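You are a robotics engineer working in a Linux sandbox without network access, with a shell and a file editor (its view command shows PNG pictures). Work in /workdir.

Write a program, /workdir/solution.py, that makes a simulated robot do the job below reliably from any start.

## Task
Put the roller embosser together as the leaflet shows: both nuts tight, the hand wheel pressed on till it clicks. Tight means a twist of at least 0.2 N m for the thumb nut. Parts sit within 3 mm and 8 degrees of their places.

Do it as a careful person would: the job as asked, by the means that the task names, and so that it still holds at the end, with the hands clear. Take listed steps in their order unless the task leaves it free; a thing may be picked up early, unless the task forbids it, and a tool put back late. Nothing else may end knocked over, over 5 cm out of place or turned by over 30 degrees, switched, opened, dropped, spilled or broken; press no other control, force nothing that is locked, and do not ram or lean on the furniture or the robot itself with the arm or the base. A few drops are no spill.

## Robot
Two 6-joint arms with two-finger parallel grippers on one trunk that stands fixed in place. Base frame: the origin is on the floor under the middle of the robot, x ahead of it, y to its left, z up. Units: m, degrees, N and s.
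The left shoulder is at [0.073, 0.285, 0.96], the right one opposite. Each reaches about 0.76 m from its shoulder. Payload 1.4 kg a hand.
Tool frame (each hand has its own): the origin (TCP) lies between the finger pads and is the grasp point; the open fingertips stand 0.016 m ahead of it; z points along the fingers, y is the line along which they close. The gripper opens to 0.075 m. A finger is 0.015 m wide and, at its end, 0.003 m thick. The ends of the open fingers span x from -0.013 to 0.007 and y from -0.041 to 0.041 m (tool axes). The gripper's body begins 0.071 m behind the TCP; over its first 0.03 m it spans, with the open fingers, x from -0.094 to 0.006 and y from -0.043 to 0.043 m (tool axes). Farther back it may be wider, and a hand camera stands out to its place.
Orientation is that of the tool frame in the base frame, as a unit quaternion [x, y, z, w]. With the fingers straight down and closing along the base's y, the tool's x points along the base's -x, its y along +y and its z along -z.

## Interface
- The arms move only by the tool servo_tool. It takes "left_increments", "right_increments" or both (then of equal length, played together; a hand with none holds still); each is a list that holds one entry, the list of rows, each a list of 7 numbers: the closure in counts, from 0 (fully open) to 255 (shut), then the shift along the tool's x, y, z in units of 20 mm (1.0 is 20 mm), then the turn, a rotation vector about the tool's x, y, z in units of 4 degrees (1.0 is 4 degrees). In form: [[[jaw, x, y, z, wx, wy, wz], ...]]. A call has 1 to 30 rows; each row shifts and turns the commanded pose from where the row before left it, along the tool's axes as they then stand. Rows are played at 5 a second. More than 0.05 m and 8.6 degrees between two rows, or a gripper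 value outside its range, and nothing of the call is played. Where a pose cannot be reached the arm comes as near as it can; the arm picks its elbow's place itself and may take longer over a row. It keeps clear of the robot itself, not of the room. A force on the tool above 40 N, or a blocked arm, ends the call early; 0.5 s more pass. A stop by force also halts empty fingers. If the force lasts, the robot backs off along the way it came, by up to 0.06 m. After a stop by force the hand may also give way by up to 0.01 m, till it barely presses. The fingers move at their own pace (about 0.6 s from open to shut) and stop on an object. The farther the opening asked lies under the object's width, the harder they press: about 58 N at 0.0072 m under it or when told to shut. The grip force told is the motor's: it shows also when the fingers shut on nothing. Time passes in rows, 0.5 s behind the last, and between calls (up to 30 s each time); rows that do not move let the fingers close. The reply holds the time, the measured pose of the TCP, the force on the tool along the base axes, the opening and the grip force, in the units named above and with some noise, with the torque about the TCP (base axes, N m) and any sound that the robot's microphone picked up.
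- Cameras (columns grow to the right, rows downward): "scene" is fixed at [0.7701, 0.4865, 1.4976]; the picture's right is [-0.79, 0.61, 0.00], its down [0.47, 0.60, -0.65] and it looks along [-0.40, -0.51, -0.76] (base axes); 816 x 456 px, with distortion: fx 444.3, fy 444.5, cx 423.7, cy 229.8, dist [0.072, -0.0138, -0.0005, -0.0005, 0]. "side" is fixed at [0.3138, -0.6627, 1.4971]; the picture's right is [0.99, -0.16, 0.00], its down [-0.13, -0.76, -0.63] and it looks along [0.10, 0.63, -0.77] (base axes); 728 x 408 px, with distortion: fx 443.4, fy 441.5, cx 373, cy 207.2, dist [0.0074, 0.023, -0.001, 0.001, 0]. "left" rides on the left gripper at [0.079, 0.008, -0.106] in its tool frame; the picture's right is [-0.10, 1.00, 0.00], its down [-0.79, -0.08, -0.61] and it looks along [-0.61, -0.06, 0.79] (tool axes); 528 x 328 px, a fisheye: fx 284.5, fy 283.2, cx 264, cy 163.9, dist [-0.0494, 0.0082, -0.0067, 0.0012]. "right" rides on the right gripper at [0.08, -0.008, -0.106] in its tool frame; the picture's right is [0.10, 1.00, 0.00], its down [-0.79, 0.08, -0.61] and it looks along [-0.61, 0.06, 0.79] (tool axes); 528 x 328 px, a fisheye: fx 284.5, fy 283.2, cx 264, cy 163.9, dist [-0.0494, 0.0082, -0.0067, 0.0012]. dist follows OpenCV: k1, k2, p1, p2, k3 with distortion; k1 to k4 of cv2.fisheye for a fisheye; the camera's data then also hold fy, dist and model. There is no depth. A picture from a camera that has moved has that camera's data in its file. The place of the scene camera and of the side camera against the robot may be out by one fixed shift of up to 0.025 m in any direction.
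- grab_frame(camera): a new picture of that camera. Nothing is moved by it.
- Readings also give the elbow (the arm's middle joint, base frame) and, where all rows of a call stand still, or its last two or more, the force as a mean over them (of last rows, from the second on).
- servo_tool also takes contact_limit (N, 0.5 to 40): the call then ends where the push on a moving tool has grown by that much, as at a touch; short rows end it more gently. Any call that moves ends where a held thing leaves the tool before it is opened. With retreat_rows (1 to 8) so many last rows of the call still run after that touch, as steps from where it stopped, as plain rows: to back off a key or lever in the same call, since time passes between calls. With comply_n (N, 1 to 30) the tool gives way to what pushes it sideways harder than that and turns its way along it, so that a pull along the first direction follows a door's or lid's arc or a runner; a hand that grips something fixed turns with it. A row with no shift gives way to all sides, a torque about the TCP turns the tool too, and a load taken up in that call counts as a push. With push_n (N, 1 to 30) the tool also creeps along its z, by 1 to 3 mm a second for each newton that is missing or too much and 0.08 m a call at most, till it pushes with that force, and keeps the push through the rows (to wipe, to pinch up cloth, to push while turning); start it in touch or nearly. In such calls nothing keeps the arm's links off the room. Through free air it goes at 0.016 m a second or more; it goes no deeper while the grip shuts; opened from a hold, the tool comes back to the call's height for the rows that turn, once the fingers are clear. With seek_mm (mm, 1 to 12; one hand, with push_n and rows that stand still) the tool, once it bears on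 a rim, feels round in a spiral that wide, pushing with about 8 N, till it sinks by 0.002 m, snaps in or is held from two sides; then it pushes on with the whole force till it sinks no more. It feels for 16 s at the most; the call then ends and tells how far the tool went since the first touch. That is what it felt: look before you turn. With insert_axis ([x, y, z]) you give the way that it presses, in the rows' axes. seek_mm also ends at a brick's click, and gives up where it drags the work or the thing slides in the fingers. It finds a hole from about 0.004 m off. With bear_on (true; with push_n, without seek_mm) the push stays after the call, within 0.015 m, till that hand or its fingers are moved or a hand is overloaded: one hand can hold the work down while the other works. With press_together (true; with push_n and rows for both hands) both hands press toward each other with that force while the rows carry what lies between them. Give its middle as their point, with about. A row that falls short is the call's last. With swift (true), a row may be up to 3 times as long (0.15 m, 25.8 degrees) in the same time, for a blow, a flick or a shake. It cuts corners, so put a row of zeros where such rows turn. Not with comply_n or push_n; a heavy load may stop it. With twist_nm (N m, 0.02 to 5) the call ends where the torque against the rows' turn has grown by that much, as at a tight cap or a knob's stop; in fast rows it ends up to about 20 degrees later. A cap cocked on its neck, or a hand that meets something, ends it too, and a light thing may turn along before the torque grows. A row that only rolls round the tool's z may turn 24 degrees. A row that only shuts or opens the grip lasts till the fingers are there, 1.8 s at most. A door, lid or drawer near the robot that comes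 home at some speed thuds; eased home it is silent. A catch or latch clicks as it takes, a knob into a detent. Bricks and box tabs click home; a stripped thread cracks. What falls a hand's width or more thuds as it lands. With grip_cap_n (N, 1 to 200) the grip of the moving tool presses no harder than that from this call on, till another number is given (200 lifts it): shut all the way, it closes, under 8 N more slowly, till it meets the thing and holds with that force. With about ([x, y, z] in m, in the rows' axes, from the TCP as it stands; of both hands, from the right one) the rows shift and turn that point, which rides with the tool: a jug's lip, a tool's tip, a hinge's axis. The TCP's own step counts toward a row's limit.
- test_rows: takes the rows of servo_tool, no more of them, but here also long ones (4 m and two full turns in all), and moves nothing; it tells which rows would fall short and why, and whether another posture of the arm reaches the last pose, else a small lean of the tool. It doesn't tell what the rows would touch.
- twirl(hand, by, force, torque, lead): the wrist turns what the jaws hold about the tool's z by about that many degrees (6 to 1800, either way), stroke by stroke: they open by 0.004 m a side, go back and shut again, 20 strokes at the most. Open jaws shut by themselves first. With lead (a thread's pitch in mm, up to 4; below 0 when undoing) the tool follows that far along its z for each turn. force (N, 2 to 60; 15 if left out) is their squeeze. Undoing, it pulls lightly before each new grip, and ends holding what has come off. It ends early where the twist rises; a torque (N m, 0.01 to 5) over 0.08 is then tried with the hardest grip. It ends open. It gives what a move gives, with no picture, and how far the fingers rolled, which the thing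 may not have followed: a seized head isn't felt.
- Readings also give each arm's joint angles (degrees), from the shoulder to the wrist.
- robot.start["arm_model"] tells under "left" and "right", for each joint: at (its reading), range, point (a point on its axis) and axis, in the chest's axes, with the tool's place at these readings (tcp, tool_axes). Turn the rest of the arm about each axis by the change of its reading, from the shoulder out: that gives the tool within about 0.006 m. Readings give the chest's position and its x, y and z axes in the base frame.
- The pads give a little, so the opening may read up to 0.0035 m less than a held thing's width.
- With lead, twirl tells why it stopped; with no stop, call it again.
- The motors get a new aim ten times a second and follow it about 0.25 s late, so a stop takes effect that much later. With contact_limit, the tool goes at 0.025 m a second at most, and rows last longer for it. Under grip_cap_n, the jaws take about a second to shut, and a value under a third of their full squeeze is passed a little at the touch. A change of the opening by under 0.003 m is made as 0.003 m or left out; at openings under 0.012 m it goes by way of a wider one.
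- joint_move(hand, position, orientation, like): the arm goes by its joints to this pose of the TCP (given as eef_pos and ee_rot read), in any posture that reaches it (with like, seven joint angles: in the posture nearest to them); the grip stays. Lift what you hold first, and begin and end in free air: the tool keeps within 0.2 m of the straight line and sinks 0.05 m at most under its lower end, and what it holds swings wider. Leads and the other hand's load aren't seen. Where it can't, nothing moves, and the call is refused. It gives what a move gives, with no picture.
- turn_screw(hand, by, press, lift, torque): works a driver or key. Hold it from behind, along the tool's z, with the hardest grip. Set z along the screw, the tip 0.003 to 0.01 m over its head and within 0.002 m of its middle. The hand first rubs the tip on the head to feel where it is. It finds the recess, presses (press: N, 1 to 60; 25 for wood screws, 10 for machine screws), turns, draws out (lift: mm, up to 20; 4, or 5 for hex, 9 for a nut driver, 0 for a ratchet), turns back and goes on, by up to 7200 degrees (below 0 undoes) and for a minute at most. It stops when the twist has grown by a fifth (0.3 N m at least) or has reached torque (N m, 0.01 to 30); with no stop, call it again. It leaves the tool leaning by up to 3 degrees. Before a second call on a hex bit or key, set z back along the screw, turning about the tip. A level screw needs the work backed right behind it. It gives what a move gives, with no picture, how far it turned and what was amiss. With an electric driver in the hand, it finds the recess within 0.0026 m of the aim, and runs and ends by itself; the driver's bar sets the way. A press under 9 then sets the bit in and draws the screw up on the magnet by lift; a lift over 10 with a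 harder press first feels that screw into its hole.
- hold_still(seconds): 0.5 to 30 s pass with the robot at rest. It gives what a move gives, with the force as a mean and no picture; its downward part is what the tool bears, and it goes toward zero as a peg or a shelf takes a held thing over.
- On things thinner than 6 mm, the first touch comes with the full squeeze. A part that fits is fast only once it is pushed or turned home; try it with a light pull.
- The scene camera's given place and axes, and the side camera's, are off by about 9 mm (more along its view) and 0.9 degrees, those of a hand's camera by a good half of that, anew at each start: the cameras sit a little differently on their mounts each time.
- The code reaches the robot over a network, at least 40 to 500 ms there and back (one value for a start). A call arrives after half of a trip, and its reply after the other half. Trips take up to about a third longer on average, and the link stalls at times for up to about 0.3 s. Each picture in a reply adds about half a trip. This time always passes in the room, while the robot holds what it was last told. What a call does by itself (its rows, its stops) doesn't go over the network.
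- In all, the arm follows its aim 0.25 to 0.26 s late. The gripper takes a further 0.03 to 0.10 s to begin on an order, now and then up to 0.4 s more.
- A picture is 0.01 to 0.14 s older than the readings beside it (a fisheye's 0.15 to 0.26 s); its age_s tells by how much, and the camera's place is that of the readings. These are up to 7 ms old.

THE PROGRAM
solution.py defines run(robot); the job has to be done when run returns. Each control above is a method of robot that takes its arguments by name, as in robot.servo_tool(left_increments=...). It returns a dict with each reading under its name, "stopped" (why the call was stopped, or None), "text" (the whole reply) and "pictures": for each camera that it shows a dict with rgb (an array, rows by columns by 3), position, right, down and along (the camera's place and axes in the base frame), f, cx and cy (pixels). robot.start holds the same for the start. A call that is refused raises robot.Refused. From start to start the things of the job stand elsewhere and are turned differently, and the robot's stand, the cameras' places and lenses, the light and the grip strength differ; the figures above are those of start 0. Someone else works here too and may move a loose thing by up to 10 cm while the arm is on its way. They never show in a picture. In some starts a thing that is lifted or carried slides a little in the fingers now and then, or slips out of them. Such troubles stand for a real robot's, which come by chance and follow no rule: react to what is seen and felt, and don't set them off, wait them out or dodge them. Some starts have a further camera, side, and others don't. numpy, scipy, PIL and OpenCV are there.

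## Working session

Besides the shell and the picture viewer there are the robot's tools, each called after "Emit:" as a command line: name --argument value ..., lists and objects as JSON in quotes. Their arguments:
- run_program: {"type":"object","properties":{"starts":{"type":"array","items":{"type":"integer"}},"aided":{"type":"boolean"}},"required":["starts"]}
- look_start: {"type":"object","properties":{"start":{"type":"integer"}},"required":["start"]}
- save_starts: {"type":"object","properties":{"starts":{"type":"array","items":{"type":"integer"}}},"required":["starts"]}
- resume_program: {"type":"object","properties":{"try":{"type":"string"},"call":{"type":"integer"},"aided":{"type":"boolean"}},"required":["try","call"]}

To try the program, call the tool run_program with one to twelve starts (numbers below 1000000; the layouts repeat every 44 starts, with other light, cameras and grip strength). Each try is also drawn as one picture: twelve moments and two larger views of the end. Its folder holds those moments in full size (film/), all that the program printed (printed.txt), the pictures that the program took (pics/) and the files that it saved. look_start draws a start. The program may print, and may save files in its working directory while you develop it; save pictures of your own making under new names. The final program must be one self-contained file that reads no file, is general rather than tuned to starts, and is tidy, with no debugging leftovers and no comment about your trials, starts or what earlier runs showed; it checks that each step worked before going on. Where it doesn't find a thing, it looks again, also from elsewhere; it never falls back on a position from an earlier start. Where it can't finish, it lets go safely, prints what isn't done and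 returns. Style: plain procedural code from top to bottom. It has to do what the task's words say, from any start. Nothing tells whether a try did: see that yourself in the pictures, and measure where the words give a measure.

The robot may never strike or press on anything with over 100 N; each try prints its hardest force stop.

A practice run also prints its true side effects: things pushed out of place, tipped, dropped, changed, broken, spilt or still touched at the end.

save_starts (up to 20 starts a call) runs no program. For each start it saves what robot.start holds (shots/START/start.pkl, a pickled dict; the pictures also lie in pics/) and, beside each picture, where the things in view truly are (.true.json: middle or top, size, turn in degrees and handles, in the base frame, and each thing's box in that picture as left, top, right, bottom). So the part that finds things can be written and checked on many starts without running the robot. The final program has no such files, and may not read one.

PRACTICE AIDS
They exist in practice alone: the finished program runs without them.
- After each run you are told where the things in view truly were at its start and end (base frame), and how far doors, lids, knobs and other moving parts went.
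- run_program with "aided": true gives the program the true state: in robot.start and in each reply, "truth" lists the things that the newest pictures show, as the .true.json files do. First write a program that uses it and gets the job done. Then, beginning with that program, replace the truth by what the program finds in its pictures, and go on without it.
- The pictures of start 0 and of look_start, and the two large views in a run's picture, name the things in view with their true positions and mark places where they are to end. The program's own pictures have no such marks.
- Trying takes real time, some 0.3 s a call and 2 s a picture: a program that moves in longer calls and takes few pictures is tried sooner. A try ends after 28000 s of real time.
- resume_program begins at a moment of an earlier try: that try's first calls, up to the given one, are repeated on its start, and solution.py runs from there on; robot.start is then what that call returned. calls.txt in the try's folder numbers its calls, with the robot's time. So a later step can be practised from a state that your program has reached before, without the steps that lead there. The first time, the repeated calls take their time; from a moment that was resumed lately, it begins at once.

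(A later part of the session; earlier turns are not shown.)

```bash
cd /workdir && cat src/m_frame.py src/m_seat.py
```

```text
# ---------------------------------------------------------------- sliding the frame to where both hands reach it

WORK_SPOT, WORK_YAWS = np.array([0.39, 0.0]), (122, 114, 107)
BASE_HALF = np.array([94, 62.5]) * MM
# With its aim this far above the grasp, the soft arm bears a good half of the frame's weight.
EASING = 0.024


def clamp_fits(cell, where, spare):
    """Whether the hand wheel can be pressed with the frame at this pose or that much nearer to the robot."""
    return all(clamp_costs(cell, shift(-nearer) @ where).min() < 20 for nearer in (0, spare))


def working_place(cell):
    """The pose for the frame: near the robot, with room to turn there, and with its back to the right arm."""
    spots = apply(cell["mat"]["pose"], [(x * MM, y * MM, 0) for x in range(-100, 53, 8) for y in range(-128, 129, 16)])
    costs = (((spots[:, :2] - WORK_SPOT) / (0.06, 0.1)) ** 2).sum(1) + 9 * (spots[:, 0] < WORK_SPOT[0] - 0.008)
    for thing in cell["things"] + [cell["rests"]]:
        if thing is not cell["frame"] and not thing["seat"]:
            points = apply(thing["pose"], thing["shape"]["points"][::6])
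            room = np.linalg.norm(spots[:, None, :2] - points[:, :2], axis=2).min(1) - np.linalg.norm(BASE_HALF)
            costs += np.minimum((np.maximum(0.05 - room, 0) / 0.025) ** 4, 0.7 if thing["kind"] in SMALL else np.inf)
    ranked = sorted((cost + 0.02 * (WORK_YAWS[0] - yaw), k, yaw) for k, cost in enumerate(costs) for yaw in WORK_YAWS)
    places = [shift(*spots[k]) @ turn(Z, yaw) for _, k, yaw in ranked[:120]]
    return next((place for spare in (0.015, 0.006) for place in places if clamp_fits(cell, place, spare)), places[0])


def frame_path(start, end):
    """Poses of the frame while it first slides and then turns."""
    step = gap(start, end) * (1, 1, 0, 0, 0, 1)
    slides, turns = int(np.linalg.norm(step[:3]) / 0.009) + 1, int(np.degrees(abs(step[5])) / 4.5) + 1
    shares = [(k / slides, 0) for k in range(slides)] + [(1, k / turns) for k in range(turns)] + [(1, 1)]
    return np.array([nudged(start, step * np.repeat(share, 3)) for share in shares])


def in_the_way(thing, path):
    points = apply(thing["pose"], thing["shape"]["points"][::6])
    gaps = [np.linalg.norm(np.maximum(np.abs(apply(inverse(one), points)[:, :2]) - BASE_HALF, 0), axis=1).min() for one in path]
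    return min(gaps) < min(0.02, gaps[0] - 0.003) or gaps[-1] < 0.025


def post_grasps(cell):
    """Grasps on the frame's tall posts, with their widths, whose open fingers are clear of the frame and of what is in it."""
    found = []
    frame = [make_thing("frame", np.eye(4))] + [make_thing(thing["kind"], thing["seat"]["pose"]) for thing in cell["things"] if thing["seat"]]
    for x in (-SLOT_X, SLOT_X):
        for axis, width, y in ((0, 12, AXIS_Y - STUD_Y), (0, 12, AXIS_Y + STUD_Y), (1, 60, AXIS_Y)):
            for tilt in range(-40, 41, 10):
                for closing in np.outer((1, -1), np.eye(3)[axis]):
                    along = -spin(np.radians(tilt) * closing) @ Z
                    tool = pose(np.transpose([np.cross(closing, along), closing, along]), np.array([x, y, 74]) * MM) @ shift(4 * MM)
                    opening = min((width + 22) * MM, 0.075)
                    if outer_points(tool[None], [opening])[0, :, 2].min() > 0.052 and needed_rise(tool, opening, frame, -along, 4 * MM) <= 0:
                        found.append((tool, width * MM, opening))
    return found


def plan_drag(cell, path):
    """The arm and grasp that take the frame farthest along its path, and the part of the path that they manage."""
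    grasps, choices = post_grasps(cell), []
    if not grasps:
        return None
    tools = path @ np.array([grasp for grasp, _, _ in grasps])[:, None]
    all_costs = reach_costs(cell, tools.reshape(-1, 4, 4)).reshape(2, len(grasps), -1)
    for arm, arm_costs in zip(cell["arms"], all_costs):
        for grasp, costs in zip(grasps, arm_costs):
            count = np.argmax(np.r_[costs > 22, True])
            if count:
                choices.append((count - 0.1 * costs[:count].max() - 0.1 * costs[0], count, arm, grasp))
    best = None
    for mark, count, arm, (grasp, width, opening) in sorted(choices, key=lambda choice: -choice[0]):
        if best and mark <= best["mark"]:
            break
        free = next((k for k in range(0, count, 3) if needed_rise(path[k] @ grasp, opening, [STAND, cell["leaflet"]], Z, 0.022) > 0), count + 2) - 2
        if free > 1 and (not best or mark - count + free > best["mark"]):
            best = {"mark": mark - count + free, "path": path[:free], "thing": cell["frame"], "arm": arm, "grasp": grasp,
                    "width": width, "opening": opening, "symmetry": np.eye(4), "skew": np.eye(4)}
    return best


def drag(cell, plan):
    """Takes the frame by a post, lifts that end off the mat, slides it along the planned path and lets it go."""
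    arm, frame = plan["arm"], cell["frame"]
    settle_at(cell, arm, grasp_pose(plan) @ shift(z=-0.04), 2 * MM, 1)
    advance(cell, arm, grasp_pose(plan))
    set_opening(cell, arm, 0.0)
    if grips(arm, plan["width"]):
        in_hand, sag = inverse(tool_now(arm)) @ frame["pose"], gap(arm["read"], arm["aim"])
        tools = [one @ inverse(in_hand) for one in frame_path(frame["pose"], plan["path"][-1])]
        way = [shift(z=EASING) @ nudged(reading_for(arm, tool), sag) for tool in tools]
        moving = play(cell, [(arm, line(arm["aim"], way[0], 0.06) + way + way[-1:])])
        for _ in range(3):
            behind = gap(tool_now(arm) @ in_hand, plan["path"][-1]) * (1, 1, 0, 0, 0, 1)
            if moving and (np.linalg.norm(behind[:2]) > 8 * MM or abs(behind[5]) > np.radians(3)):
                pivot = (arm["aim"] @ in_hand)[:3, 3]
                moving = play(cell, [(arm, line(arm["aim"], nudged(arm["aim"], 0.8 * behind, pivot), 0.05))])
        rested = tool_now(arm) @ in_hand
        move_frame(cell, shift(*rested[:2, 3], frame["pose"][2, 3]) @ turn(Z, heading(rested[:3, 0])))
        play(cell, [(arm, line(arm["aim"], nudged(reading_for(arm, frame["pose"] @ inverse(in_hand)), sag), 0.04))])
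    let_go(cell, arm, plan["opening"], -0.05 * tool_now(arm)[:3, 2])


def fit_frame(cell, view, doubt):
    """Fits the frame, which may be so far (m) from where it was. Returns whether the view bears it out."""
    guess = make_thing("frame", cell["frame"]["pose"], spread_of((doubt, doubt, 0.01 * MM), (0.01, 0.01, 500 * doubt)))
    others = [thing for thing in cell["things"] if thing is not cell["frame"]]
    search_thing([view], guess, others)
    adjust([view], [guess], (5, 4, 3, 3, 2, 2), others)
    if guess["support"] > LEAST_SUPPORT["frame"]:
        move_frame(cell, guess["pose"])
    return guess["support"] > LEAST_SUPPORT["frame"]


def find_frame(cell):
    """Looks at the frame, and searches for it if it isn't there."""
    frame = cell["frame"]
    spot = apply(frame["pose"], 0.04 * Z)
    view = view_of(cell, best_viewer(cell, spot), spot, 0.25)
    align(cell, view, frame)
    if not fit_frame(cell, view, 0.008):
        built = [thing for thing in cell["things"] if thing is frame or thing["seat"]]
        cell["things"] = [thing for thing in cell["things"] if not (thing is frame or thing["seat"])]
        search(cell, "frame", frame["pose"][:3, 3])
        if missing(cell, "frame"):
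            raise Trouble("the frame was not found")
        found = cell["things"].pop()
        cell["things"] += built
        move_frame(cell, found["pose"])


def bring_frame(cell):
    """Slides and turns the frame to its working place, first laying aside what is in its way."""
    goal, frame = working_place(cell), cell["frame"]
    for _ in range(8):
        distance, angle = apart(frame["pose"], goal)
        if distance < 0.022 and angle < 10 and clamp_fits(cell, frame["pose"], 0.006):
            return
        path = frame_path(frame["pose"], goal)
        ghosts = [make_thing("frame", one) for one in path[::-6]]
        for thing in [thing for thing in cell["things"] if thing["kind"] in SMALL and not thing["seat"] and in_the_way(thing, path)]:
            lay_aside(cell, thing, ghosts)
        plan = plan_drag(cell, path)
        if not plan:
            return
        arm = plan["arm"]
        park(cell, other_arm(cell, arm))
        arm["asked"] = plan["opening"]
        travel(cell, arm, grasp_pose(plan) @ shift(z=-0.06))
        if look_at_frame(cell, arm)["frame seen"]:
            drag(cell, plan)
        find_frame(cell)


# ---------------------------------------------------------------- putting parts into the frame

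# How far a nut slides onto its stud before the thread takes it.
NUT_LEAD_IN = 4 * MM
# Where a part is first held and looked at (mm): so far beside its way in, and so far before it would touch.
FIRST_HOVER = {"feed": (0, -15, 15), "wheel": (0, 0, 40)}
# How far short of its place a part may be let go; the others slide home by themselves once they are guided.
MOST_SHORT = {"bridge": 4 * MM, "feed": 4 * MM, "wheel": 6 * MM}


def guide_axes(kind):
    """Two directions across the way on which a part goes in, and the direction that it comes from, in the frame's axes."""
    return np.transpose([Y, Z, X]) if kind == "wheel" else np.eye(3)


def tool_for(cell, arm, place, rise, aside=(0, 0)):
    """The tool pose that has the held part so far off a place given in the frame's own axes."""
    return cell["frame"]["pose"] @ shift(*guide_axes(arm["held"]["kind"]) @ np.r_[aside, rise]) @ place @ inverse(arm["in hand"])


def offset_now(cell, arm, place):
    """From a place in the frame to the held part, along its guide axes."""
    return (apply(inverse(cell["frame"]["pose"]), arm["held"]["pose"][:3, 3]) - place[:3, 3]) @ guide_axes(arm["held"]["kind"])


def steer(cell, arm, place, shifts, speed=0.04):
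    """Takes the command through these shifts along the held part's guide axes. Returns the part's offset after that."""
    axes = cell["frame"]["pose"][:3, :3] @ guide_axes(arm["held"]["kind"])
    aims = [arm["aim"]] + [shift(*axes @ one) @ arm["aim"] for one in shifts]
    play(cell, [(arm, [step for a, b in zip(aims, aims[1:]) for step in line(a, b, speed)])])
    return offset_now(cell, arm, place)


def ring(radius):
    """Shifts that go once round and back to the middle."""
    return [radius * spin(angle * Z) @ X for angle in np.arange(7) * np.pi / 3] + [np.zeros(3)]


def enter(cell, arm, place, entry, aside):
    """Lowers the held part in small steps, keeping it in line, and feels round where it rests. Returns the rise that it gets to."""
    offsets = [offset_now(cell, arm, place)]
    while offsets[-1][2] > entry - 2 * MM and len(offsets) < 14:
        offsets.append(steer(cell, arm, place, [np.r_[0.6 * (aside - offsets[-1][:2]), -3.5 * MM]]))
        span = 2 if offsets[-1][2] < entry + 4 * MM else 4
        if len(offsets) > span and offsets[-1 - span][2] - offsets[-1][2] < 2 * MM:
            break
    for radius in (4 * MM, 6 * MM):
        if offsets[-1][2] > entry - 2 * MM:
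            offsets.append(steer(cell, arm, place, ring(radius)))
    return offsets[-1][2]


def slide_down(cell, arm, place, goal, lean=0.0):
    """Slides the guided part down to a rise, leaning so far along the first guide axis. Returns the rise that it gets to."""
    level = rise = offset_now(cell, arm, place)[2]
    lowest, stalls = goal - (4 if goal > 1.5 * MM else 6) * MM, 0
    while rise > goal + 1.5 * MM and stalls < (2 if rise < goal + 8 * MM else 4):
        step, before = np.array([lean, 0, max(level - 18 * MM, rise - 20 * MM, lowest) - level]), rise
        level, lean = level + step[2], 0.0
        rise = steer(cell, arm, place, [step + aside for aside in ring(stalls * 2.5 * MM)] if stalls else [step], 0.045)[2]
        stalls += before - rise < 1.5 * MM or level <= lowest
    return rise


def slip_past_collar(cell, arm, place, goal):
    """Seats a bearing over a roller. It may land on the collar: then it drags the roller inward and comes down again."""
    outward = np.sign(place[0, 3]) * X
    rise = slide_down(cell, arm, place, goal, 3 * MM * outward[0])
    for attempt in range(3):
        if rise > goal + 3.5 * MM or rise > 3.3 * MM and attempt == 0:
            dragging = [-4 * Z, -4 * Z - 13 * outward, 13 * Z - 4 * outward, 13 * Z + 2 * outward, np.zeros(3)]
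            rise = steer(cell, arm, place, np.array(dragging) * MM)[2]
    return rise


def entry_rise(kind, place):
    """The rise over its place at which a part comes level with the top of the posts or pins, or with the end of the stub."""
    if kind == "wheel":
        return 14 * MM
    top = {"bridge": STUD_TOP, "nut": STUD_TOP, "feed": FEED_PIN_TOP}.get(kind, POST_TOP) * MM
    return top - (place[2, 3] - COLLAR if kind in ROLLERS else apply(place, SHAPES[kind]["corners"])[:, 2].min())


def near_hole(arm):
    """The held feed plate's hole that is next to the fingers, in the plate's own axes."""
    return FEED_X * MM * np.sign(inverse(arm["in hand"])[0, 3]) * X


def tipped(arm, place, degrees):
    """The feed plate's place, turned about its near hole so that the far end is up."""
    return place @ nudged(np.eye(4), np.r_[0, 0, 0, np.radians(degrees) * np.cross(Z, unit(near_hole(arm)))], near_hole(arm))


def swing_onto_pin(cell, arm, place):
    """With the feed plate's near hole on its pin, lowers the far end and swings it to and fro over the other pin."""
    levelling = gap(arm["held"]["pose"], cell["frame"]["pose"] @ tipped(arm, place, -1))[3:]
    pivot = apply(arm["aim"] @ arm["in hand"], near_hole(arm))
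    aims = [arm["aim"]] + [nudged(arm["aim"], np.r_[-7 * MM * Z, levelling + np.radians(swing) * Z], pivot) for swing in (0, 3, -3, 2, 0)]
    play(cell, [(arm, [step for a, b in zip(aims, aims[1:]) for step in line(a, b, 0.03, 1.2)])])


def line_up(cell, arm, place, rise):
    """Brings the held part to rest over its place, looking again after each long correction. Returns whether the frame is there."""
    for _ in range(3):
        if not look_at_frame(cell, arm)["frame seen"]:
            return False
        distance, angle = apart(tool_now(arm), tool_for(cell, arm, place, rise))
        settle_at(cell, arm, tool_for(cell, arm, place, rise), 1.2 * MM, 2)
        if distance < 0.015 and angle < 3:
            break
    return True


def bring_home(cell, arm, place, goal):
    """Takes a part that has found its way in down to a rise. Returns whether it got near enough to be let go."""
    kind = arm["held"]["kind"]
    if kind == "feed":
        swing_onto_pin(cell, arm, place)
    if kind == "double" or kind == "half" and place[2, 3] > 0.05:
        slip_past_collar(cell, arm, place, goal)
    else:
        slide_down(cell, arm, place, goal)
    if kind == "wheel":
        look_at_frame(cell, arm)
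    return offset_now(cell, arm, place)[2] < MOST_SHORT.get(kind, np.inf)


def feel_way_in(cell, arm, place, entry, goal):
    """Tries the held part at its place and at spots round it, till it is guided and goes home. Returns whether it did."""
    entering, rim = tipped(arm, place, 3) if arm["held"]["kind"] == "feed" else place, entry
    for attempt in range(16):
        aside = 1.1 * MM * np.sqrt(attempt % 8) * spin(2.4 * attempt * Z)[:2, 0]
        if attempt % 4 < 2 and not line_up(cell, arm, entering, rim + 7 * MM):
            break
        rise = enter(cell, arm, entering, rim, aside)
        if rise < rim - 2 * MM and bring_home(cell, arm, place, goal):
            return True
        rim = max(entry, min(rise, entry + 3 * MM))
        advance(cell, arm, tool_for(cell, arm, entering, rim + 13 * MM), 0.05)
    return False


def put_in(cell, plan, seat_pose):
    """Puts the held part into its place and lets it go. Returns whether it did."""
    arm, kind = plan["arm"], plan["thing"]["kind"]
    place = seat_pose @ plan["release"]["symmetry"]
    entry, hover = entry_rise(kind, place), np.array(FIRST_HOVER.get(kind, (0, 0, 15))) * MM
    travel(cell, arm, tool_for(cell, arm, place, entry + hover[2], hover[:2]))
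    if kind in ROLLERS:
        if not line_up(cell, arm, place, entry + 5 * MM):
            return False
        entry = COLLAR - 2 * MM
        advance(cell, arm, tool_for(cell, arm, place, entry + 14 * MM), 0.05)
    if not feel_way_in(cell, arm, place, entry, {"nut": entry - NUT_LEAD_IN, "wheel": 2 * MM}.get(kind, plan["release"]["rise"])):
        return False
    let_go(cell, arm, plan["release"]["opening"], 0.02 * Z)
    return True
```

```bash
cd /workdir && cat src/n_check.py src/n_nuts.py src/o_wheel.py src/j_survey.py; cat scratch/p3.py; cat tools/live.py; cat tools/hooks.py
```

```text
# ---------------------------------------------------------------- checking that a part sits

# In the frame, brass mirrors the pink round it.
COLOURS_IN_FRAME = dict(COLOURS, half=((0.6, -1.1, -0.6), (0.3, 0.3, 0.6)))


def side_view(cell, arm, thing, earlier):
    """A slanting view of a part in the frame, from a new side that shows well how far in it is."""
    way, choices = cell["frame"]["pose"][:3, :3] @ guide_axes(thing["kind"])[:, 2], []
    for aside in range(-90, 91, 30):
        for tilt in (10, 30):
            tool, cost = viewpoint(cell, arm, thing["pose"][:3, 3], 0.16 + thing["shape"]["radius"], aside, tilt)
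            view = dict(cell["blank view"], arm=arm, camera=tool @ arm["mount"], opening=arm["opening"])
            edges = edges_of(view, thing, *visible_outline(view, thing, cell["things"]))
            shown = edges["length"] @ np.abs(edges["slope"] @ (way @ view["camera"][:3, :3])) * MM
            repeats = sum(apart(view["camera"], other["camera"])[1] < 25 for other in earlier)
            choices.append((np.log(shown + 1) - 0.01 * cost - 0.002 * apart(tool_now(arm), tool)[1] - 2 * repeats, tool))
    travel(cell, arm, max(choices, key=lambda choice: choice[0])[1])
    return look_at_frame(cell, arm)


def stuck_poses(kind, place, least):
    """Poses in the frame in which a part may have stuck on its way in: level or, if it is long, with one end up."""
    rises = np.arange(least + 4.5 * MM, entry_rise(kind, place) + 4 * MM, 2.5 * MM)
    found = [shift(*rise * guide_axes(kind)[:, 2]) @ place for rise in rises]
    if SHAPES[kind]["radius"] > 0.04:
        span = 2 * (FEED_X if kind == "feed" else SLOT_X) * MM
        found += [shift(z=rise / 2) @ place @ turn(Y, side * np.degrees(rise / span)) for rise in rises[1:] for side in (-1, 1)]
    return found


def colour_share(views, thing, others):
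    """The share of a part's visible surface that has its own colour rather than that of the frame or the mat."""
    shares = [[0.0]]
    for view in views:
        points = apply(thing["pose"], thing["shape"]["skin"])
        pixels = project(view["lens"], apply(inverse(view["camera"]), points))
        facing = (thing["shape"]["normals"] @ thing["pose"][:3, :3].T * unit(view["camera"][:3, 3] - points)).sum(1) > 0.3
        shown = facing & in_picture(view, pixels) & ~hidden(view, points + 0.5 * MM * unit(view["camera"][:3, 3] - points), others + [thing])
        features = sample(colour_features(view), pixels)[shown]
        rivals = 0.3 + bell(features, *COLOURS["mat"]) + bell(features, *COLOURS["frame"])
        shares.append(bell(features, *COLOURS_IN_FRAME[thing["kind"]]) > rivals)
    return np.concatenate(shares).mean()


def fit_in_frame(cell, views, thing, poses):
    """The part's best fit close to one of these poses in the frame, marked with whether the views bear it out."""
    kind, others = thing["kind"], [other for other in cell["things"] if other is not thing]
    spread = spread_of((2 * MM if kind in ROLLERS else 0.6 * MM, 0.6 * MM, 0.5 * MM), 0.8, cell["frame"]["pose"][:3, :3])
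    guesses = [make_thing(kind, cell["frame"]["pose"] @ where, spread) for where in poses]
    for guess in guesses:
        adjust(views, [guess], (3, 2, 2), others)
    best = max(guesses, key=lambda guess: guess["support"])
    best["there"] = best["support"] > 0.18 and colour_share(views, best, others) > 0.5 if kind in SLIDERS else best["support"] > 0.26
    return best


def sits(cell, arm, thing, place, rise=0.0):
    """Whether a part is in the frame, that far before its place. If it isn't, notes where it is stuck, or looks for it."""
    kind, views = thing["kind"], []
    thing["seat"], thing["pose"] = place, cell["frame"]["pose"] @ place["pose"]
    for _ in range(3):
        views.append(side_view(cell, arm, thing, views))
        seated = fit_in_frame(cell, views, thing, [shift(*(rise + more) * guide_axes(kind)[:, 2]) @ place["pose"] for more in (0, 1.3 * MM)])
        stuck = fit_in_frame(cell, views, thing, stuck_poses(kind, place["pose"], rise))
        if seated["there"] and seated["support"] > stuck["support"] - 0.02:
            return True
    if stuck["there"]:
        thing["seat"], thing["pose"] = {"pose": inverse(cell["frame"]["pose"]) @ stuck["pose"], "stuck": True}, stuck["pose"]
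    else:
        look_for(cell, thing)
    return False


# ---------------------------------------------------------------- running the thumb nuts down

NUT_OPEN, NUT_HELD, NUT_LOST = 0.043, 0.0215, 0.0222
# A nut goes down a millimetre a turn, and takes about six turns.
NUT_TRAVEL = 6 * MM


def longest_run(good):
    """Start and length of the longest row of true values."""
    edges = np.flatnonzero(np.diff(np.r_[0, good, 0]))
    starts, lengths = edges[::2], edges[1::2] - edges[::2]
    return (starts[lengths.argmax()], lengths.max()) if len(starts) else (0, 0)


def stroke_for(arm, middle):
    """Tool poses 5 degrees apart, clockwise, on the longest turn that the arm can give a nut whose middle is there."""
    best, headings = [], np.arange(0, -720, -5)
    for tilt in (0, 10, -10, 20, -20, 30, -30):
        leaning = turn(Y, tilt) @ pose(DOWN) @ shift(0.08 * MM * tilt, 0, -14.5 * MM)
        grasp = shift(z=-MM - apply(leaning, FINGER_POINTS[:5])[:, 2].min()) @ leaning
        tools = np.array([shift(*middle) @ turn(Z, angle) @ grasp for angle in headings])
        start, length = longest_run(joint_room(arm, tools) > 4)
        if min(length, 37) > len(best) + 4:
            best = list(tools[start + max(length - 37, 0) // 2:][:min(length, 37)])
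    return best


def twist_lag(arm):
    """By how many degrees the hand trails a clockwise command; the wrist gives a degree for about 0.115 N m."""
    return np.degrees(gap(arm["aim"], arm["read"])[5])


def tighten(cell, arm, most):
    """Turns the nut on with the hardest grip till it takes about 0.4 N m, by so many degrees at most. Returns whether it did."""
    set_opening(cell, arm, 0.0)
    start = arm["read"]
    for _ in range(20):
        aim = nudged(arm["aim"], np.r_[np.zeros(5), np.radians(twist_lag(arm) - 7)], apply(arm["aim"], 0.012 * Z))
        if apart(start, aim)[1] > most or not play(cell, [(arm, [aim] * 2)]) or arm["opening"] < 0.018:
            return False
        if twist_lag(arm) > 3.3 and cell["reply"][arm["hand"] + "_wrist_torque"][2] > 0.38:
            return True
    return False


def run_down(cell, arm, nut, stroke):
    """Turns the nut stroke by stroke, quickly for the first five turns, and tightens it. Returns whether it got tight."""
    lead, strain, snug = (arm["aim"] - stroke[0])[:3, 3], np.zeros(3), False
    for _ in range(10 * 72 // len(stroke)):
        aims = [shift(*lead + strain * k / len(stroke)) @ reading for k, reading in enumerate(stroke)]
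        if snug and tighten(cell, arm, min(5 * len(stroke), 85)):
            return True
        if not snug:
            arm["asked"] = NUT_HELD
            play(cell, [(arm, [arm["aim"]] + aims[::-4 if nut["turns"] < 5.1 else -2][::-1])], swift=True, twist_nm=0.15)
            if arm["opening"] < NUT_LOST:
                return False
        snug = not snug and (bool(cell["reply"]["stopped"]) or twist_lag(arm) > 2)
        strain += 0.5 * gap(arm["aim"], arm["read"])[:3] * (1, 1, 0)
        here = np.argmin([apart(arm["aim"], aim)[1] for aim in aims])
        nut["turns"] += here / 72
        arm["asked"] = NUT_OPEN
        play(cell, [(arm, [arm["aim"]] * 2 + aims[:here + 1:4][::-1])], swift=True)
        lead += 0.5 * gap(arm["read"], grip_height(nut) @ stroke[0])[:3]
    return False


def grip_height(nut):
    """The fingers take a nut higher up while it is still high on its stud."""
    return shift(z=0.5 * max(NUT_TRAVEL - nut["turns"] * MM, 0))


def screw_down(cell, nut):
    """Brings a hand over a nut on its stud and screws it down. Returns the arm, and whether the nut got tight."""
    middle = (cell["frame"]["pose"] @ nut["seat"]["pose"])[:3, 3]
    arm, tools = max(((arm, stroke_for(arm, middle)) for arm in cell["arms"]),
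                     key=lambda choice: len(choice[1]) - 20 * np.linalg.norm(middle - choice[0]["shoulder"]))
    if len(tools) < 14:
        raise Trouble("a thumb nut is out of reach")
    park(cell, other_arm(cell, arm))
    arm["asked"] = NUT_OPEN
    travel(cell, arm, shift(z=0.022) @ tools[0])
    look_at_frame(cell, arm)
    tools = [shift(*((cell["frame"]["pose"] @ nut["seat"]["pose"])[:3, 3] - middle)) @ tool for tool in tools]
    settle_at(cell, arm, grip_height(nut) @ tools[0], 1.2 * MM)
    tight = run_down(cell, arm, nut, [reading_for(arm, tool) for tool in tools])
    let_go(cell, arm, NUT_OPEN, 0.02 * Z)
    return arm, tight


# ---------------------------------------------------------------- pressing the hand wheel home

CLAMP_OPEN = 0.066
CLAMP_BACK = shift(z=-0.022)


def clamp_poses():
    """Tool poses in the frame that have one fingertip behind the post and the other on the face of the hand wheel."""
    found = []
    for tilt, y, z in ((24, 34, 37), (31, 31.5, 42), (40, 29, 43)):
        along = -spin(np.radians(-tilt) * X) @ Z
        found.append(pose(np.transpose([np.cross(-X, along), -X, along]), np.array([92.5, y, z]) * MM - 0.016 * along))
    return np.array(found)


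def clamp_costs(cell, where):
    """For each arm and clamping pose, what it costs with the frame at that pose."""
    tools = where @ clamp_poses()
    crowded = [needed_rise(tool @ CLAMP_BACK, CLAMP_OPEN, [STAND], Z, 4 * MM) > 0 for tool in tools]
    return reach_costs(cell, tools) + np.where(crowded, np.inf, 0)


def press_wheel(cell):
    """Squeezes the hand wheel onto its stub, against the post. Returns whether it has clicked home."""
    costs = clamp_costs(cell, cell["frame"]["pose"])
    if not np.isfinite(costs.min()):
        raise Trouble("the hand wheel can't be reached for pressing")
    side, choice = np.unravel_index(costs.argmin(), costs.shape)
    arm, clamp = cell["arms"][side], clamp_poses()[choice]
    park(cell, other_arm(cell, arm))
    arm["asked"] = CLAMP_OPEN
    travel(cell, arm, cell["frame"]["pose"] @ shift(z=0.06) @ clamp @ CLAMP_BACK)
    look_at_frame(cell, arm)
    tool = cell["frame"]["pose"] @ clamp
    settle_at(cell, arm, shift(z=0.05) @ tool @ CLAMP_BACK, 1.5 * MM, 2)
    settle_at(cell, arm, tool @ CLAMP_BACK, 1.5 * MM, 2)
    advance(cell, arm, tool, 0.04)
    settle_at(cell, arm, tool, 1.5 * MM, 2)
    set_opening(cell, arm, 0.0)
    let_go(cell, arm, CLAMP_OPEN, tool[:3, :3] @ CLAMP_BACK[:3, 3])
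    return cell["clicked"]


# ---------------------------------------------------------------- surveying the table

NEARLY_SHUT = 0.014
SURVEY_SPOTS = {"left": [(-50, 270), (140, 330), (80, 60), (-110, 60)],
                "right": [(-110, -80), (60, -170), (-70, -270), (150, -400), (20, -440), (-120, -430)]}


def first_views(cell):
    """The pictures of the start and one from each arm's resting place. They tell how the cameras sit and where the mat is."""
    views = [make_view(arm, cell["robot"].start["pictures"][arm["hand"]], arm["opening"]) for arm in cell["arms"]]
    ways = []
    for arm in cell["arms"]:
        arm["asked"] = NEARLY_SHUT
        way = through_joints(arm, park_joints(arm))
        ways.append((arm, way + way[-1:]))
    play(cell, ways)
    return views + [take_view(cell, arm) for arm in cell["arms"]]


def view_of(cell, arm, spot, distance, aside=0):
    park(cell, other_arm(cell, arm))
    if not arm["held"]:
        arm["asked"] = NEARLY_SHUT
    travel(cell, arm, viewpoint(cell, arm, spot, distance, aside)[0])
    return take_view(cell, arm)


def tour(cell, arm, aside=0):
    return [view_of(cell, arm, apply(cell["mat"]["pose"], (x * MM, y * MM, 0)), 0.29, aside) for x, y in SURVEY_SPOTS[arm["hand"]]]


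def best_viewer(cell, spot):
    return min((arm for arm in cell["arms"] if not arm["held"]), key=lambda arm: np.linalg.norm(spot - arm["shoulder"]))


def align(cell, view, doubted=None):
    """Fits a view's camera to the mat and to the parts that lie where they are known to."""
    known = [thing for thing in cell["things"] if thing is not doubted and not (thing["seat"] and doubted is cell["frame"])
             and np.linalg.norm(thing["pose"][:3, 3] - view["camera"][:3, 3]) < 0.25 + thing["shape"]["radius"]]
    known = [dict(thing, spread=spread_of(0.7 * MM, 0.5)) for thing in [cell["mat"]] + known]
    search_camera(view, known, known, spread_of(2 * MM, 0.5))
    adjust([view], known, (3, 3, 2), known, CAMERA_SPREAD)
    view["match"] = sum(thing["seen"] * thing["support"] for thing in known) / sum(thing["seen"] for thing in known)
    view["arm"]["beyond"] = gap(true_tool(view["arm"], view["read"]), view["camera"] @ inverse(view["arm"]["mount"]))


def prepare(cell, view):
    align(cell, view)
    study_colours(cell, view)
    return view


def missing(cell, kind):
    return COUNTS[kind] - sum(thing["kind"] == kind for thing in cell["things"])


def accept(cell, views, thing):
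    """Adds a part to those known, if it is borne out and in no other's place."""
    if not thing or thing["seen"] < 60 or thing["support"] < LEAST_SUPPORT[thing["kind"]] or thing["colour"] < -0.55:
        return False
    if any(overlap(thing, other) for other in cell["things"]):
        return False
    if thing["kind"] in ("flower", "wheel") and thing["pose"][:3, 0] @ cell["mat"]["pose"][:3, 1] > 0:
        thing["pose"] = thing["pose"] @ turn(Z, 180)
    cell["things"].append(thing)
    for view in views:
        cover(view, thing["shape"]["pieces"], thing["pose"], thing["shape"]["radius"])
    return True


def find_parts(cell, views, kind, closer_looks=0):
    """Finds the missing parts of a kind in the views, taking so many closer views of places that are in doubt."""
    images = [evidence(view, kind) for view in views]
    for place, turns in likely_places(cell, views, images, kind, 2 * missing(cell, kind) + 3):
        taken = any(distance_to(thing["shape"]["pieces"], apply(inverse(thing["pose"]), place + 0.01 * Z)[None])[0] < 0.006 for thing in cell["things"])
        if missing(cell, kind) and not taken:
            if closer_looks:
                distance = 0.19 if SHAPES[kind]["radius"] < 0.04 else 0.25
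                views.append(prepare(cell, view_of(cell, best_viewer(cell, place), place, distance, 30)))
                images.append(evidence(views[-1], kind))
                closer_looks -= 1
            accept(cell, views, fit_at(cell, views, images, kind, place, turns, cell["things"], 0.02 if kind == "double" else 0.008))


def fit_together(cell, views):
    """Fits the mat, the parts, the cameras and the arms' errors to each other."""
    mat, things = cell["mat"], cell["things"]
    mat["spread"] = spread_of(4 * MM, (0.001, 0.001, 2))
    for thing in things:
        level = np.abs(thing["pose"][2, :3]).max() > np.cos(np.radians(0.5)) and thing["kind"] != "bridge"
        thing["spread"] = spread_of(4 * MM, (0.1, 0.1, 4) if level else 4)
    for arm in cell["arms"]:
        arm["error"] = usual_error(arm)
    adjust(views, [mat] + things, (4, 4, 3, 2, 2, 2), things, CAMERA_SPREAD, cell["arms"])
    cell["ground"], cell["rests"] = make_thing("ground", mat["pose"]), make_thing("rests", mat["pose"])
    cell["leaflet"] = make_thing("leaflet", mat["pose"] @ LEAFLET_ON_MAT)


def study_views(cell, views):
    for arm in cell["arms"]:
        find_white(arm, [view for view in views if view["arm"] is arm])
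    cell["mat"] = find_mat(views)
    align_with_mat(views, cell["mat"], cell["arms"])
    fit_together(cell, views)
    for view in views:
        study_colours(cell, view)
    for kind in COUNTS:
        find_parts(cell, views, kind)
        if kind in ("frame", "feed"):
            for view in views:
                search_camera(view, [cell["mat"]] + cell["things"], cell["things"], spread_of(4 * MM, 1.2))
            fit_together(cell, views)
    fit_together(cell, views)
    for arm in cell["arms"]:
        arm["error weights"] = 0.5 * (arm["fit weights"] + arm["error weights"])


def survey(cell):
    """Finds the mat and the parts, and learns by how much each arm's readings are out."""
    views = first_views(cell)
    for arm in cell["arms"]:
        own = [view for view in views if view["arm"] is arm]
        find_mount(arm, own)
        find_white(arm, own)
    cell["mat"] = find_mat(views)
    if not cell["mat"]:
        raise Trouble("the mat with the kit was not found")
    for arm in cell["arms"]:
        views += tour(cell, arm)
    study_views(cell, views)
    for kind in COUNTS:
        if missing(cell, kind):
            find_parts(cell, views, kind, 3)
    if missing(cell, "frame"):
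        search(cell, "frame")
    if missing(cell, "frame"):
        raise Trouble("the frame was not found")
    cell["frame"] = next(thing for thing in cell["things"] if thing["kind"] == "frame")


def search(cell, kind, near=None):
    """Looks for a missing part: round the place where it was, then over the whole table, each time from other sides."""
    for aside in (0, 40, -40):
        views = []
        if near is not None:
            views += [prepare(cell, view_of(cell, best_viewer(cell, near), near + offset * Y, 0.3, aside)) for offset in (0.04, -0.04)]
            find_parts(cell, views, kind, 0)
        if missing(cell, kind):
            views += [prepare(cell, view) for arm in cell["arms"] if not arm["held"] for view in tour(cell, arm, aside)]
            find_parts(cell, views, kind, 0)
        if missing(cell, kind):
            find_parts(cell, views, kind, 4)
        if not missing(cell, kind):
            return
import sys; sys.path[:0]=['/workdir/tools']
from off import *
def clamp(tilt,ty,tz,side=-1,flare=-1):
    z=np.array([0,side*np.sin(np.radians(tilt)),-np.cos(np.radians(tilt))]);y=flare*X;R=np.c_[np.cross(y,z),y,z]
    return pose(R,np.array([92,ty,tz])*MM-.016*z)
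C=[clamp(30,31,42),clamp(40,29,42)]
for s in map(int,sys.argv[1:]):
    cell=truth_cell(s);F=cell['frame'];t0=time.time()
    goal=working_place(cell);o=f"{s} {(goal[:2,3]*1000).round()} {heading(goal[:,0]):.0f} "
    for _ in range(5):
        path=frame_path(F['pose'],goal)
        if len(path)<4: break
        for t in [t for t in cell['things'] if t['kind'] in SMALL and in_the_way(t,path)]:
            p=plan_aside(cell,t,[make_thing('frame',x) for x in path[::-6]])
            o+=f"aside {t['kind']} "+(f"{p['cost']:.0f} " if p else 'NONE ')
            if p: t['pose']=p['release']['pose']
        p=plan_drag(cell,path)
        if not p: o+='NODRAG ';break
        o+=f"{p['arm']['hand'][0]}{len(p['path'])}/{len(path)} ";F['pose']=p['path'][-1]
    o+=f'{time.time()-t0:.0f}s |';t0=time.time()
    for S in SEATS:
        t1=time.time();L=[t for t in cell['things'] if t['kind']==S['kind'] and not t['seat']]
        p=plan_move(cell,L,F['pose']@S['pose']);t=p['thing'] if p else L[0]
        o+=f" {S['kind'][:2]}"+(f"{p['arm']['hand'][0].upper()}{p['cost']:.0f}"+'*'*(p['moves']-1)+'~'*int(apart(p['skew'],np.eye(4))[1]/11) if p else 'NONE')+(f'({time.time()-t1:.0f}s)' if time.time()-t1>4 else '')
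        t['pose']=F['pose']@S['pose'];t['seat']=S
    o+=' | strokes '+str([max(len(stroke_for(a,(F['pose']@S['pose'])[:3,3])) for a in cell['arms'])*5-5 for S in SEATS[11:13]])
    o+=' clamp '+str(clamp_costs(cell,F['pose']).min(0).round())
    print(o,f'{time.time()-t0:.0f}s',flush=True)
# helpers for test programs that run on the robot
import sys; sys.path[:0]=['/workdir/tools']
from lib import *
exec(compile(src(),'SRC','exec'))
from sheet import sheet
np.set_printoptions(suppress=True,precision=2,linewidth=200)
U=np.array([1000]*3+[57.3]*3)
NAME={'embosser frame':'frame','half bearing':'half','double bearing':'double','spring pad':'pad','rubber roller':'rubber','flower roller':'flower','top bridge':'bridge','feed plate':'feed','thumb nut':'nut','hand wheel':'wheel'}
G={'calls':0,'truth':None,'log':None}
def log(*a):
    if G['log'] is None: G['log']=open('log.txt','w')
    print(f"[{G['calls']}]",*a,file=G['log'],flush=True)
class Proxy:
    def __init__(s,r): s.r=r;s.start=r.start;s.Refused=r.Refused;G.update(calls=0,log=None,truth=r.start.get('truth'))
    def __getattr__(s,n):
        def call(**k):
            G['calls']+=1;r=getattr(s.r,n)(**k);G['last']=r
            if r.get('truth'): G['truth']=r['truth']
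            if n=='servo_tool':
                for l in r['text'].split('\n'):
                    if not l.startswith(('time_s','left_','right_','left ','right ','chest','stopped')) and l.strip(): log('NOTE',l[:200])
            if r.get('stopped'): log('STOPPED',n,r['stopped'])
            for l in r['text'].split('\n'):
                if n!='servo_tool' and any(w in l.lower() for w in('sound','heard','click','thud','crack')): log('HEARD',l[:200])
            return r
        return call
def state(cell,arm,tag=''):
    r=cell['reply'];h=arm['hand']
    log(tag,'lag',gap(arm['aim'],arm['read'])*U,'F',r.get(h+'_mean force',r[h+'_wrist_force']),'T',r[h+'_wrist_torque'],'w',arm['opening'],r['stopped'] or '')
def save(cell,name):
    c={k:v for k,v in cell.items() if k not in('robot','reply','grasps','blank view')}
    sh=[(t,t.pop('shape')) for t in cell['things']+[cell[k] for k in('mat','ground','rests','leaflet')]]
    pickle.dump((c,G['calls']),open(f'{name}.pkl','wb'))
    for t,s in sh: t['shape']=s
    log('SAVED',name)
def load(robot,path):
    c,n=pickle.load(open(path,'rb'))
    for t in c['things']+[c[k] for k in('mat','ground','rests','leaflet')]: t['shape']=SHAPES[t['kind']]
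    c.update(robot=robot,grasps={});c.setdefault('clicked',False)
    for t in c['things']:
        if t['kind'] in('flower','wheel') and not t['seat'] and t['pose'][1,0]>0: t['pose']=t['pose']@turn(Z,180)
    st=pickle.load(open('/workdir/shots/0/start.pkl','rb'))['pictures']['left'];c['blank view']={'rgb':st['rgb'],'lens':st}
    for t in c['things']: t.setdefault('unsure',False)
    if robot: G['calls']=n;take_in(c,robot.start)
    return c
def drawn(view,things,others=None,s=2,g=0.7):
    im=cv2.resize((255*(view['rgb']/255)**g).astype(np.uint8),None,fx=s,fy=s,interpolation=cv2.INTER_CUBIC)
    for t in things:
        e=edges_of(view,t,*visible_outline(view,t,things if others is None else others))
        for u in e['pixels']: cv2.circle(im,(int(((u[0]+.5)*s-.5)*16),int(((u[1]+.5)*s-.5)*16)),8,(0,255,255),-1,cv2.LINE_AA,4)
    return im
def shot(cell,view,name,things=None):
    cv2.imwrite(f"{G['calls']:03d}_{name}.jpg",drawn(view,things or cell['things'],cell['things'])[:,:,::-1])
def raw(v): return dict(hand=v['arm']['hand'],rgb=v['rgb'],lens=v['lens'],read=v['read'],camera=v['camera'],opening=v['opening'],mount=v['arm']['mount'])
def true_in_frame(kind,near=None):
    T=G['truth'];F=[t for t in T if t['name']=='embosser frame']
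    if F: G['F']=shift(*F[0]['centre'])@turn(Z,F[0]['yaw'])@shift(z=-.056)
    return [(apply(inverse(G['F']),t['centre']).round(4)*1000,t['tilt'],t['yaw'],[round(z*1000-749) for z in t['foot_top_z']]) for t in T if NAME.get(t['name'])==kind and np.linalg.norm(apply(inverse(G['F']),t['centre'])[:2])<.125]
def file_view(cell,path,opening):
    import json
    j=json.load(open(path+'.json'));j['rgb']=cv2.imread(path+'.png')[:,:,::-1].copy()
    return make_view(cell['arms'][path.endswith('right')],j,opening)
def crop(view,things,others=None,r=55,s=4):
    u=project(view['lens'],apply(inverse(view['camera']),things[0]['pose'][:3,3][None]))[0]
    return cv2.getRectSubPix(drawn(view,things,others,s),(2*r*s,2*r*s),(float(u[0]*s),float(u[1]*s)))
def brief(r): return ' | '.join(l for l in r['text'].split('\n') if not l.startswith(('left_','right_','left ','right ','chest')))
exec(compile(open('/workdir/tools/hooks.py').read(),'HOOKS','exec'))
# wraps the program's functions with logging; exec'd in live's namespace
import time as _t, traceback as _tb
def wrap(name):
    def deco(f):
        inner=globals()[name]
        globals()[name]=lambda *a,**k: f(inner,*a,**k)
    return deco
def now(cell): return 't=%.0f'%cell['reply']['time_s']
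def keep(cell,view,name):
    things=[{k:v for k,v in t.items() if k!='shape'} for t in cell['things']]
    arm=view['arm'];held=[i for i,t in enumerate(cell['things']) if t is arm['held']]
    a={k:v for k,v in arm.items() if k!='held'}
    pickle.dump(dict(view=raw(view),arm=a,held=held,things=things,mat=cell['mat']['pose'],truth=G['truth']),open(f"{G['calls']:03d}_{name}.view",'wb'))
def true_near(kind,place,r=25):
    try: return [(p-place[:3,3]*1000,a) for p,a,*b in true_in_frame(kind) if np.linalg.norm(p[:2]-place[:2,3]*1000)<r and abs(p[2]-place[2,3]*1000-35)<45]
    except Exception: return None
@wrap('survey')
def _(f,cell):
    f(cell);log('SURVEY',now(cell),' '.join('%s%.0f'%(t['kind'][:3],100*t['support']) for t in cell['things']),'missing',[k for k in COUNTS if missing(cell,k)]);save(cell,'surveyed')
@wrap('search')
def _(f,cell,kind,near=None):
    log('SEARCH',kind,near,now(cell));f(cell,kind,near);log('SEARCHED',kind,missing(cell,kind),now(cell))
@wrap('bring_frame')
def _(f,cell):
    f(cell);log('FRAME AT',cell['frame']['pose'][:3,3]*1000,heading(cell['frame']['pose'][:3,0]),now(cell));save(cell,'placed')
@wrap('drag')
def _(f,cell,plan):
    log('DRAG',plan['arm']['hand'],len(plan['path']),plan['width'],gap(cell['frame']['pose'],plan['path'][-1])*U);G['loud']=1;f(cell,plan);G['loud']=0;log('dragged, short by',gap(cell['frame']['pose'],plan['path'][-1])*U)
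@wrap('fit_frame')
def _(f,cell,view,doubt):
    b=cell['frame']['pose'];r=f(cell,view,doubt);log('fit_frame',r,gap(b,cell['frame']['pose'])*U);shot(cell,view,'frame');return r
@wrap('play')
def _(f,cell,paths,**k):
    try: r=f(cell,paths,**k)
    except Slip: state(cell,paths[0][0],'SLIP');raise
    if G.get('loud') or not r: state(cell,paths[0][0],'      ')
    return r
@wrap('plan_move')
def _(f,cell,things,where):
    t=_t.process_time();p=f(cell,things,where)
    log('PLAN',things[0]['kind'],now(cell),'cpu %.1f'%(_t.process_time()-t),p and '%s cost %.0f moves %d rise %.1f open %.0f w %.0f skew %.0f'%(p['arm']['hand'],p['cost'],p['moves'],p['release']['rise']*1000,p['opening']*1000,p['width']*1000,apart(p['skew'],np.eye(4))[1]));return p
@wrap('lay_aside')
def _(f,cell,thing,avoid): log('ASIDE',thing['kind']);f(cell,thing,avoid)
@wrap('refit')
def _(f,cell,view,thing):
    b=thing['pose'];r=f(cell,view,thing);log('hover',r,'%.2f'%thing['support'],gap(b,thing['pose'])*U,'match %.2f'%view['match'],'beyond',view['arm']['beyond']*U);shot(cell,view,'hover_'+thing['kind']);keep(cell,view,'hover_'+thing['kind']);return r
@wrap('take')
def _(f,cell,plan):
    r=f(cell,plan);a=plan['arm'];log('take',r,'w %.1f'%(a['opening']*1000),r and gap(inverse(plan['grasp']),a['in hand'])*U);return r
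@wrap('set_down')
def _(f,cell,*a): log('SET DOWN');f(cell,*a)
@wrap('travel')
def _(f,cell,arm,tool,rest=1):
    r=f(cell,arm,tool,rest)
    if not r: log('TRAVEL FAILED',arm['hand'],gap(tool_now(arm),tool)*U)
    return r
@wrap('look_at_frame')
def _(f,cell,arm,*a):
    b=cell['frame']['pose'];v=f(cell,arm,*a);t=arm['held'];s='look F%.2f'%cell['frame']['support'];name=G.get('tag') or (t['kind'] if t else 'look')
    shot(cell,v,name);keep(cell,v,name);d=gap(b,cell['frame']['pose'])*U
    if t and G.get('place') is not None:
        place=G['place'];log(s,d[[0,1,5]],'P%.2f/%.0f'%(t['support'],t['seen']),'slip',gap(arm['as taken'],arm['in hand'])*U,'at',gap(place,inverse(cell['frame']['pose'])@t['pose'])*U,'true',(true_near(t['kind'],place) or [])[-1:])
    else: log(s,d[[0,1,5]])
    return v
@wrap('put_in')
def _(f,cell,plan,seat_pose,*a):
    G['place']=seat_pose@plan['release']['symmetry'];r=f(cell,plan,seat_pose,*a);G['place']=None;log('put_in',r);return r
@wrap('steer')
def _(f,cell,arm,place,shifts,*a):
    r=f(cell,arm,place,shifts,*a);log('   r%d %5.1f'%(len(shifts),shifts[-1][2]*1000),gap(place,inverse(cell['frame']['pose'])@arm['held']['pose'])*U,cell['reply'][arm['hand']+'_wrist_force']);return r
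for _n in ('enter','slide_down','slip_past_collar'):
    def _w(f,*a,_n=_n):
        r=f(*a);log(' ',_n,'%.1f -> %.1f'%(a[3]*1000,r*1000));return r
    wrap(_n)(_w)
@wrap('side_view')
def _(f,cell,arm,thing,*a):
    G['tag']='check_'+thing['kind'];v=f(cell,arm,thing,*a);G['tag']=None;log('CHECK true',true_near(thing['kind'],thing['seat']['pose']));return v
@wrap('fit_in_frame')
def _(f,cell,views,thing,poses):
    g=f(cell,views,thing,poses);log('  fit',g['there'],'%.2f c%.2f'%(g['support'],colour_share(views,g,[o for o in cell['things'] if o is not thing])),gap(thing['seat']['pose'],inverse(cell['frame']['pose'])@g['pose'])*U);return g
@wrap('sits')
def _(f,*a):
    r=f(*a)
    if not r: log('DOES NOT SIT')
    return r
@wrap('bring_home')
def _(f,cell,arm,place,goal):
    r=f(cell,arm,place,goal);log('  home',r,offset_now(cell,arm,place)*1000);return r
@wrap('swing_onto_pin')
def _(f,cell,arm,place):
    f(cell,arm,place);log('  swung',gap(place,inverse(cell['frame']['pose'])@arm['held']['pose'])*U)
@wrap('tighten')
def _(f,*a):
    r=f(*a);log('  tighten',r);return r
@wrap('screw_down')
def _(f,cell,nut,*a):
    save(cell,'nut%d'%G['calls']);G['loud']=1;r=f(cell,nut,*a);G['loud']=0;log('SCREWED',r[1],'%.1f'%nut['turns'],now(cell));return r
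@wrap('press_wheel')
def _(f,cell):
    save(cell,'wheel%d'%G['calls']);G['loud']=1;r=f(cell);G['loud']=0;log('PRESSED',r,now(cell));return r
@wrap('fit_part')
def _(f,cell,place):
    k=[i for i,s in enumerate(SEATS) if s is place or s['name']==place['name'] and np.allclose(s['pose'],place['pose'])][0]
    log('==== SEAT',k,place['name'],now(cell));f(cell,place);save(cell,'s%d'%k)
@wrap('run')
def _(f,robot):
    try: f(Proxy(robot))
    except Exception: t=[l for l in _tb.format_exc().split('\n') if 'SRC' in l or l[:1]!=' '];log('\n'.join(t));print('\n'.join(t[-4:]))
    log('END t=%.0f cpu %.0f'%(G['last']['time_s'] if 'time_s' in G['last'] else -1,_t.process_time()))
```

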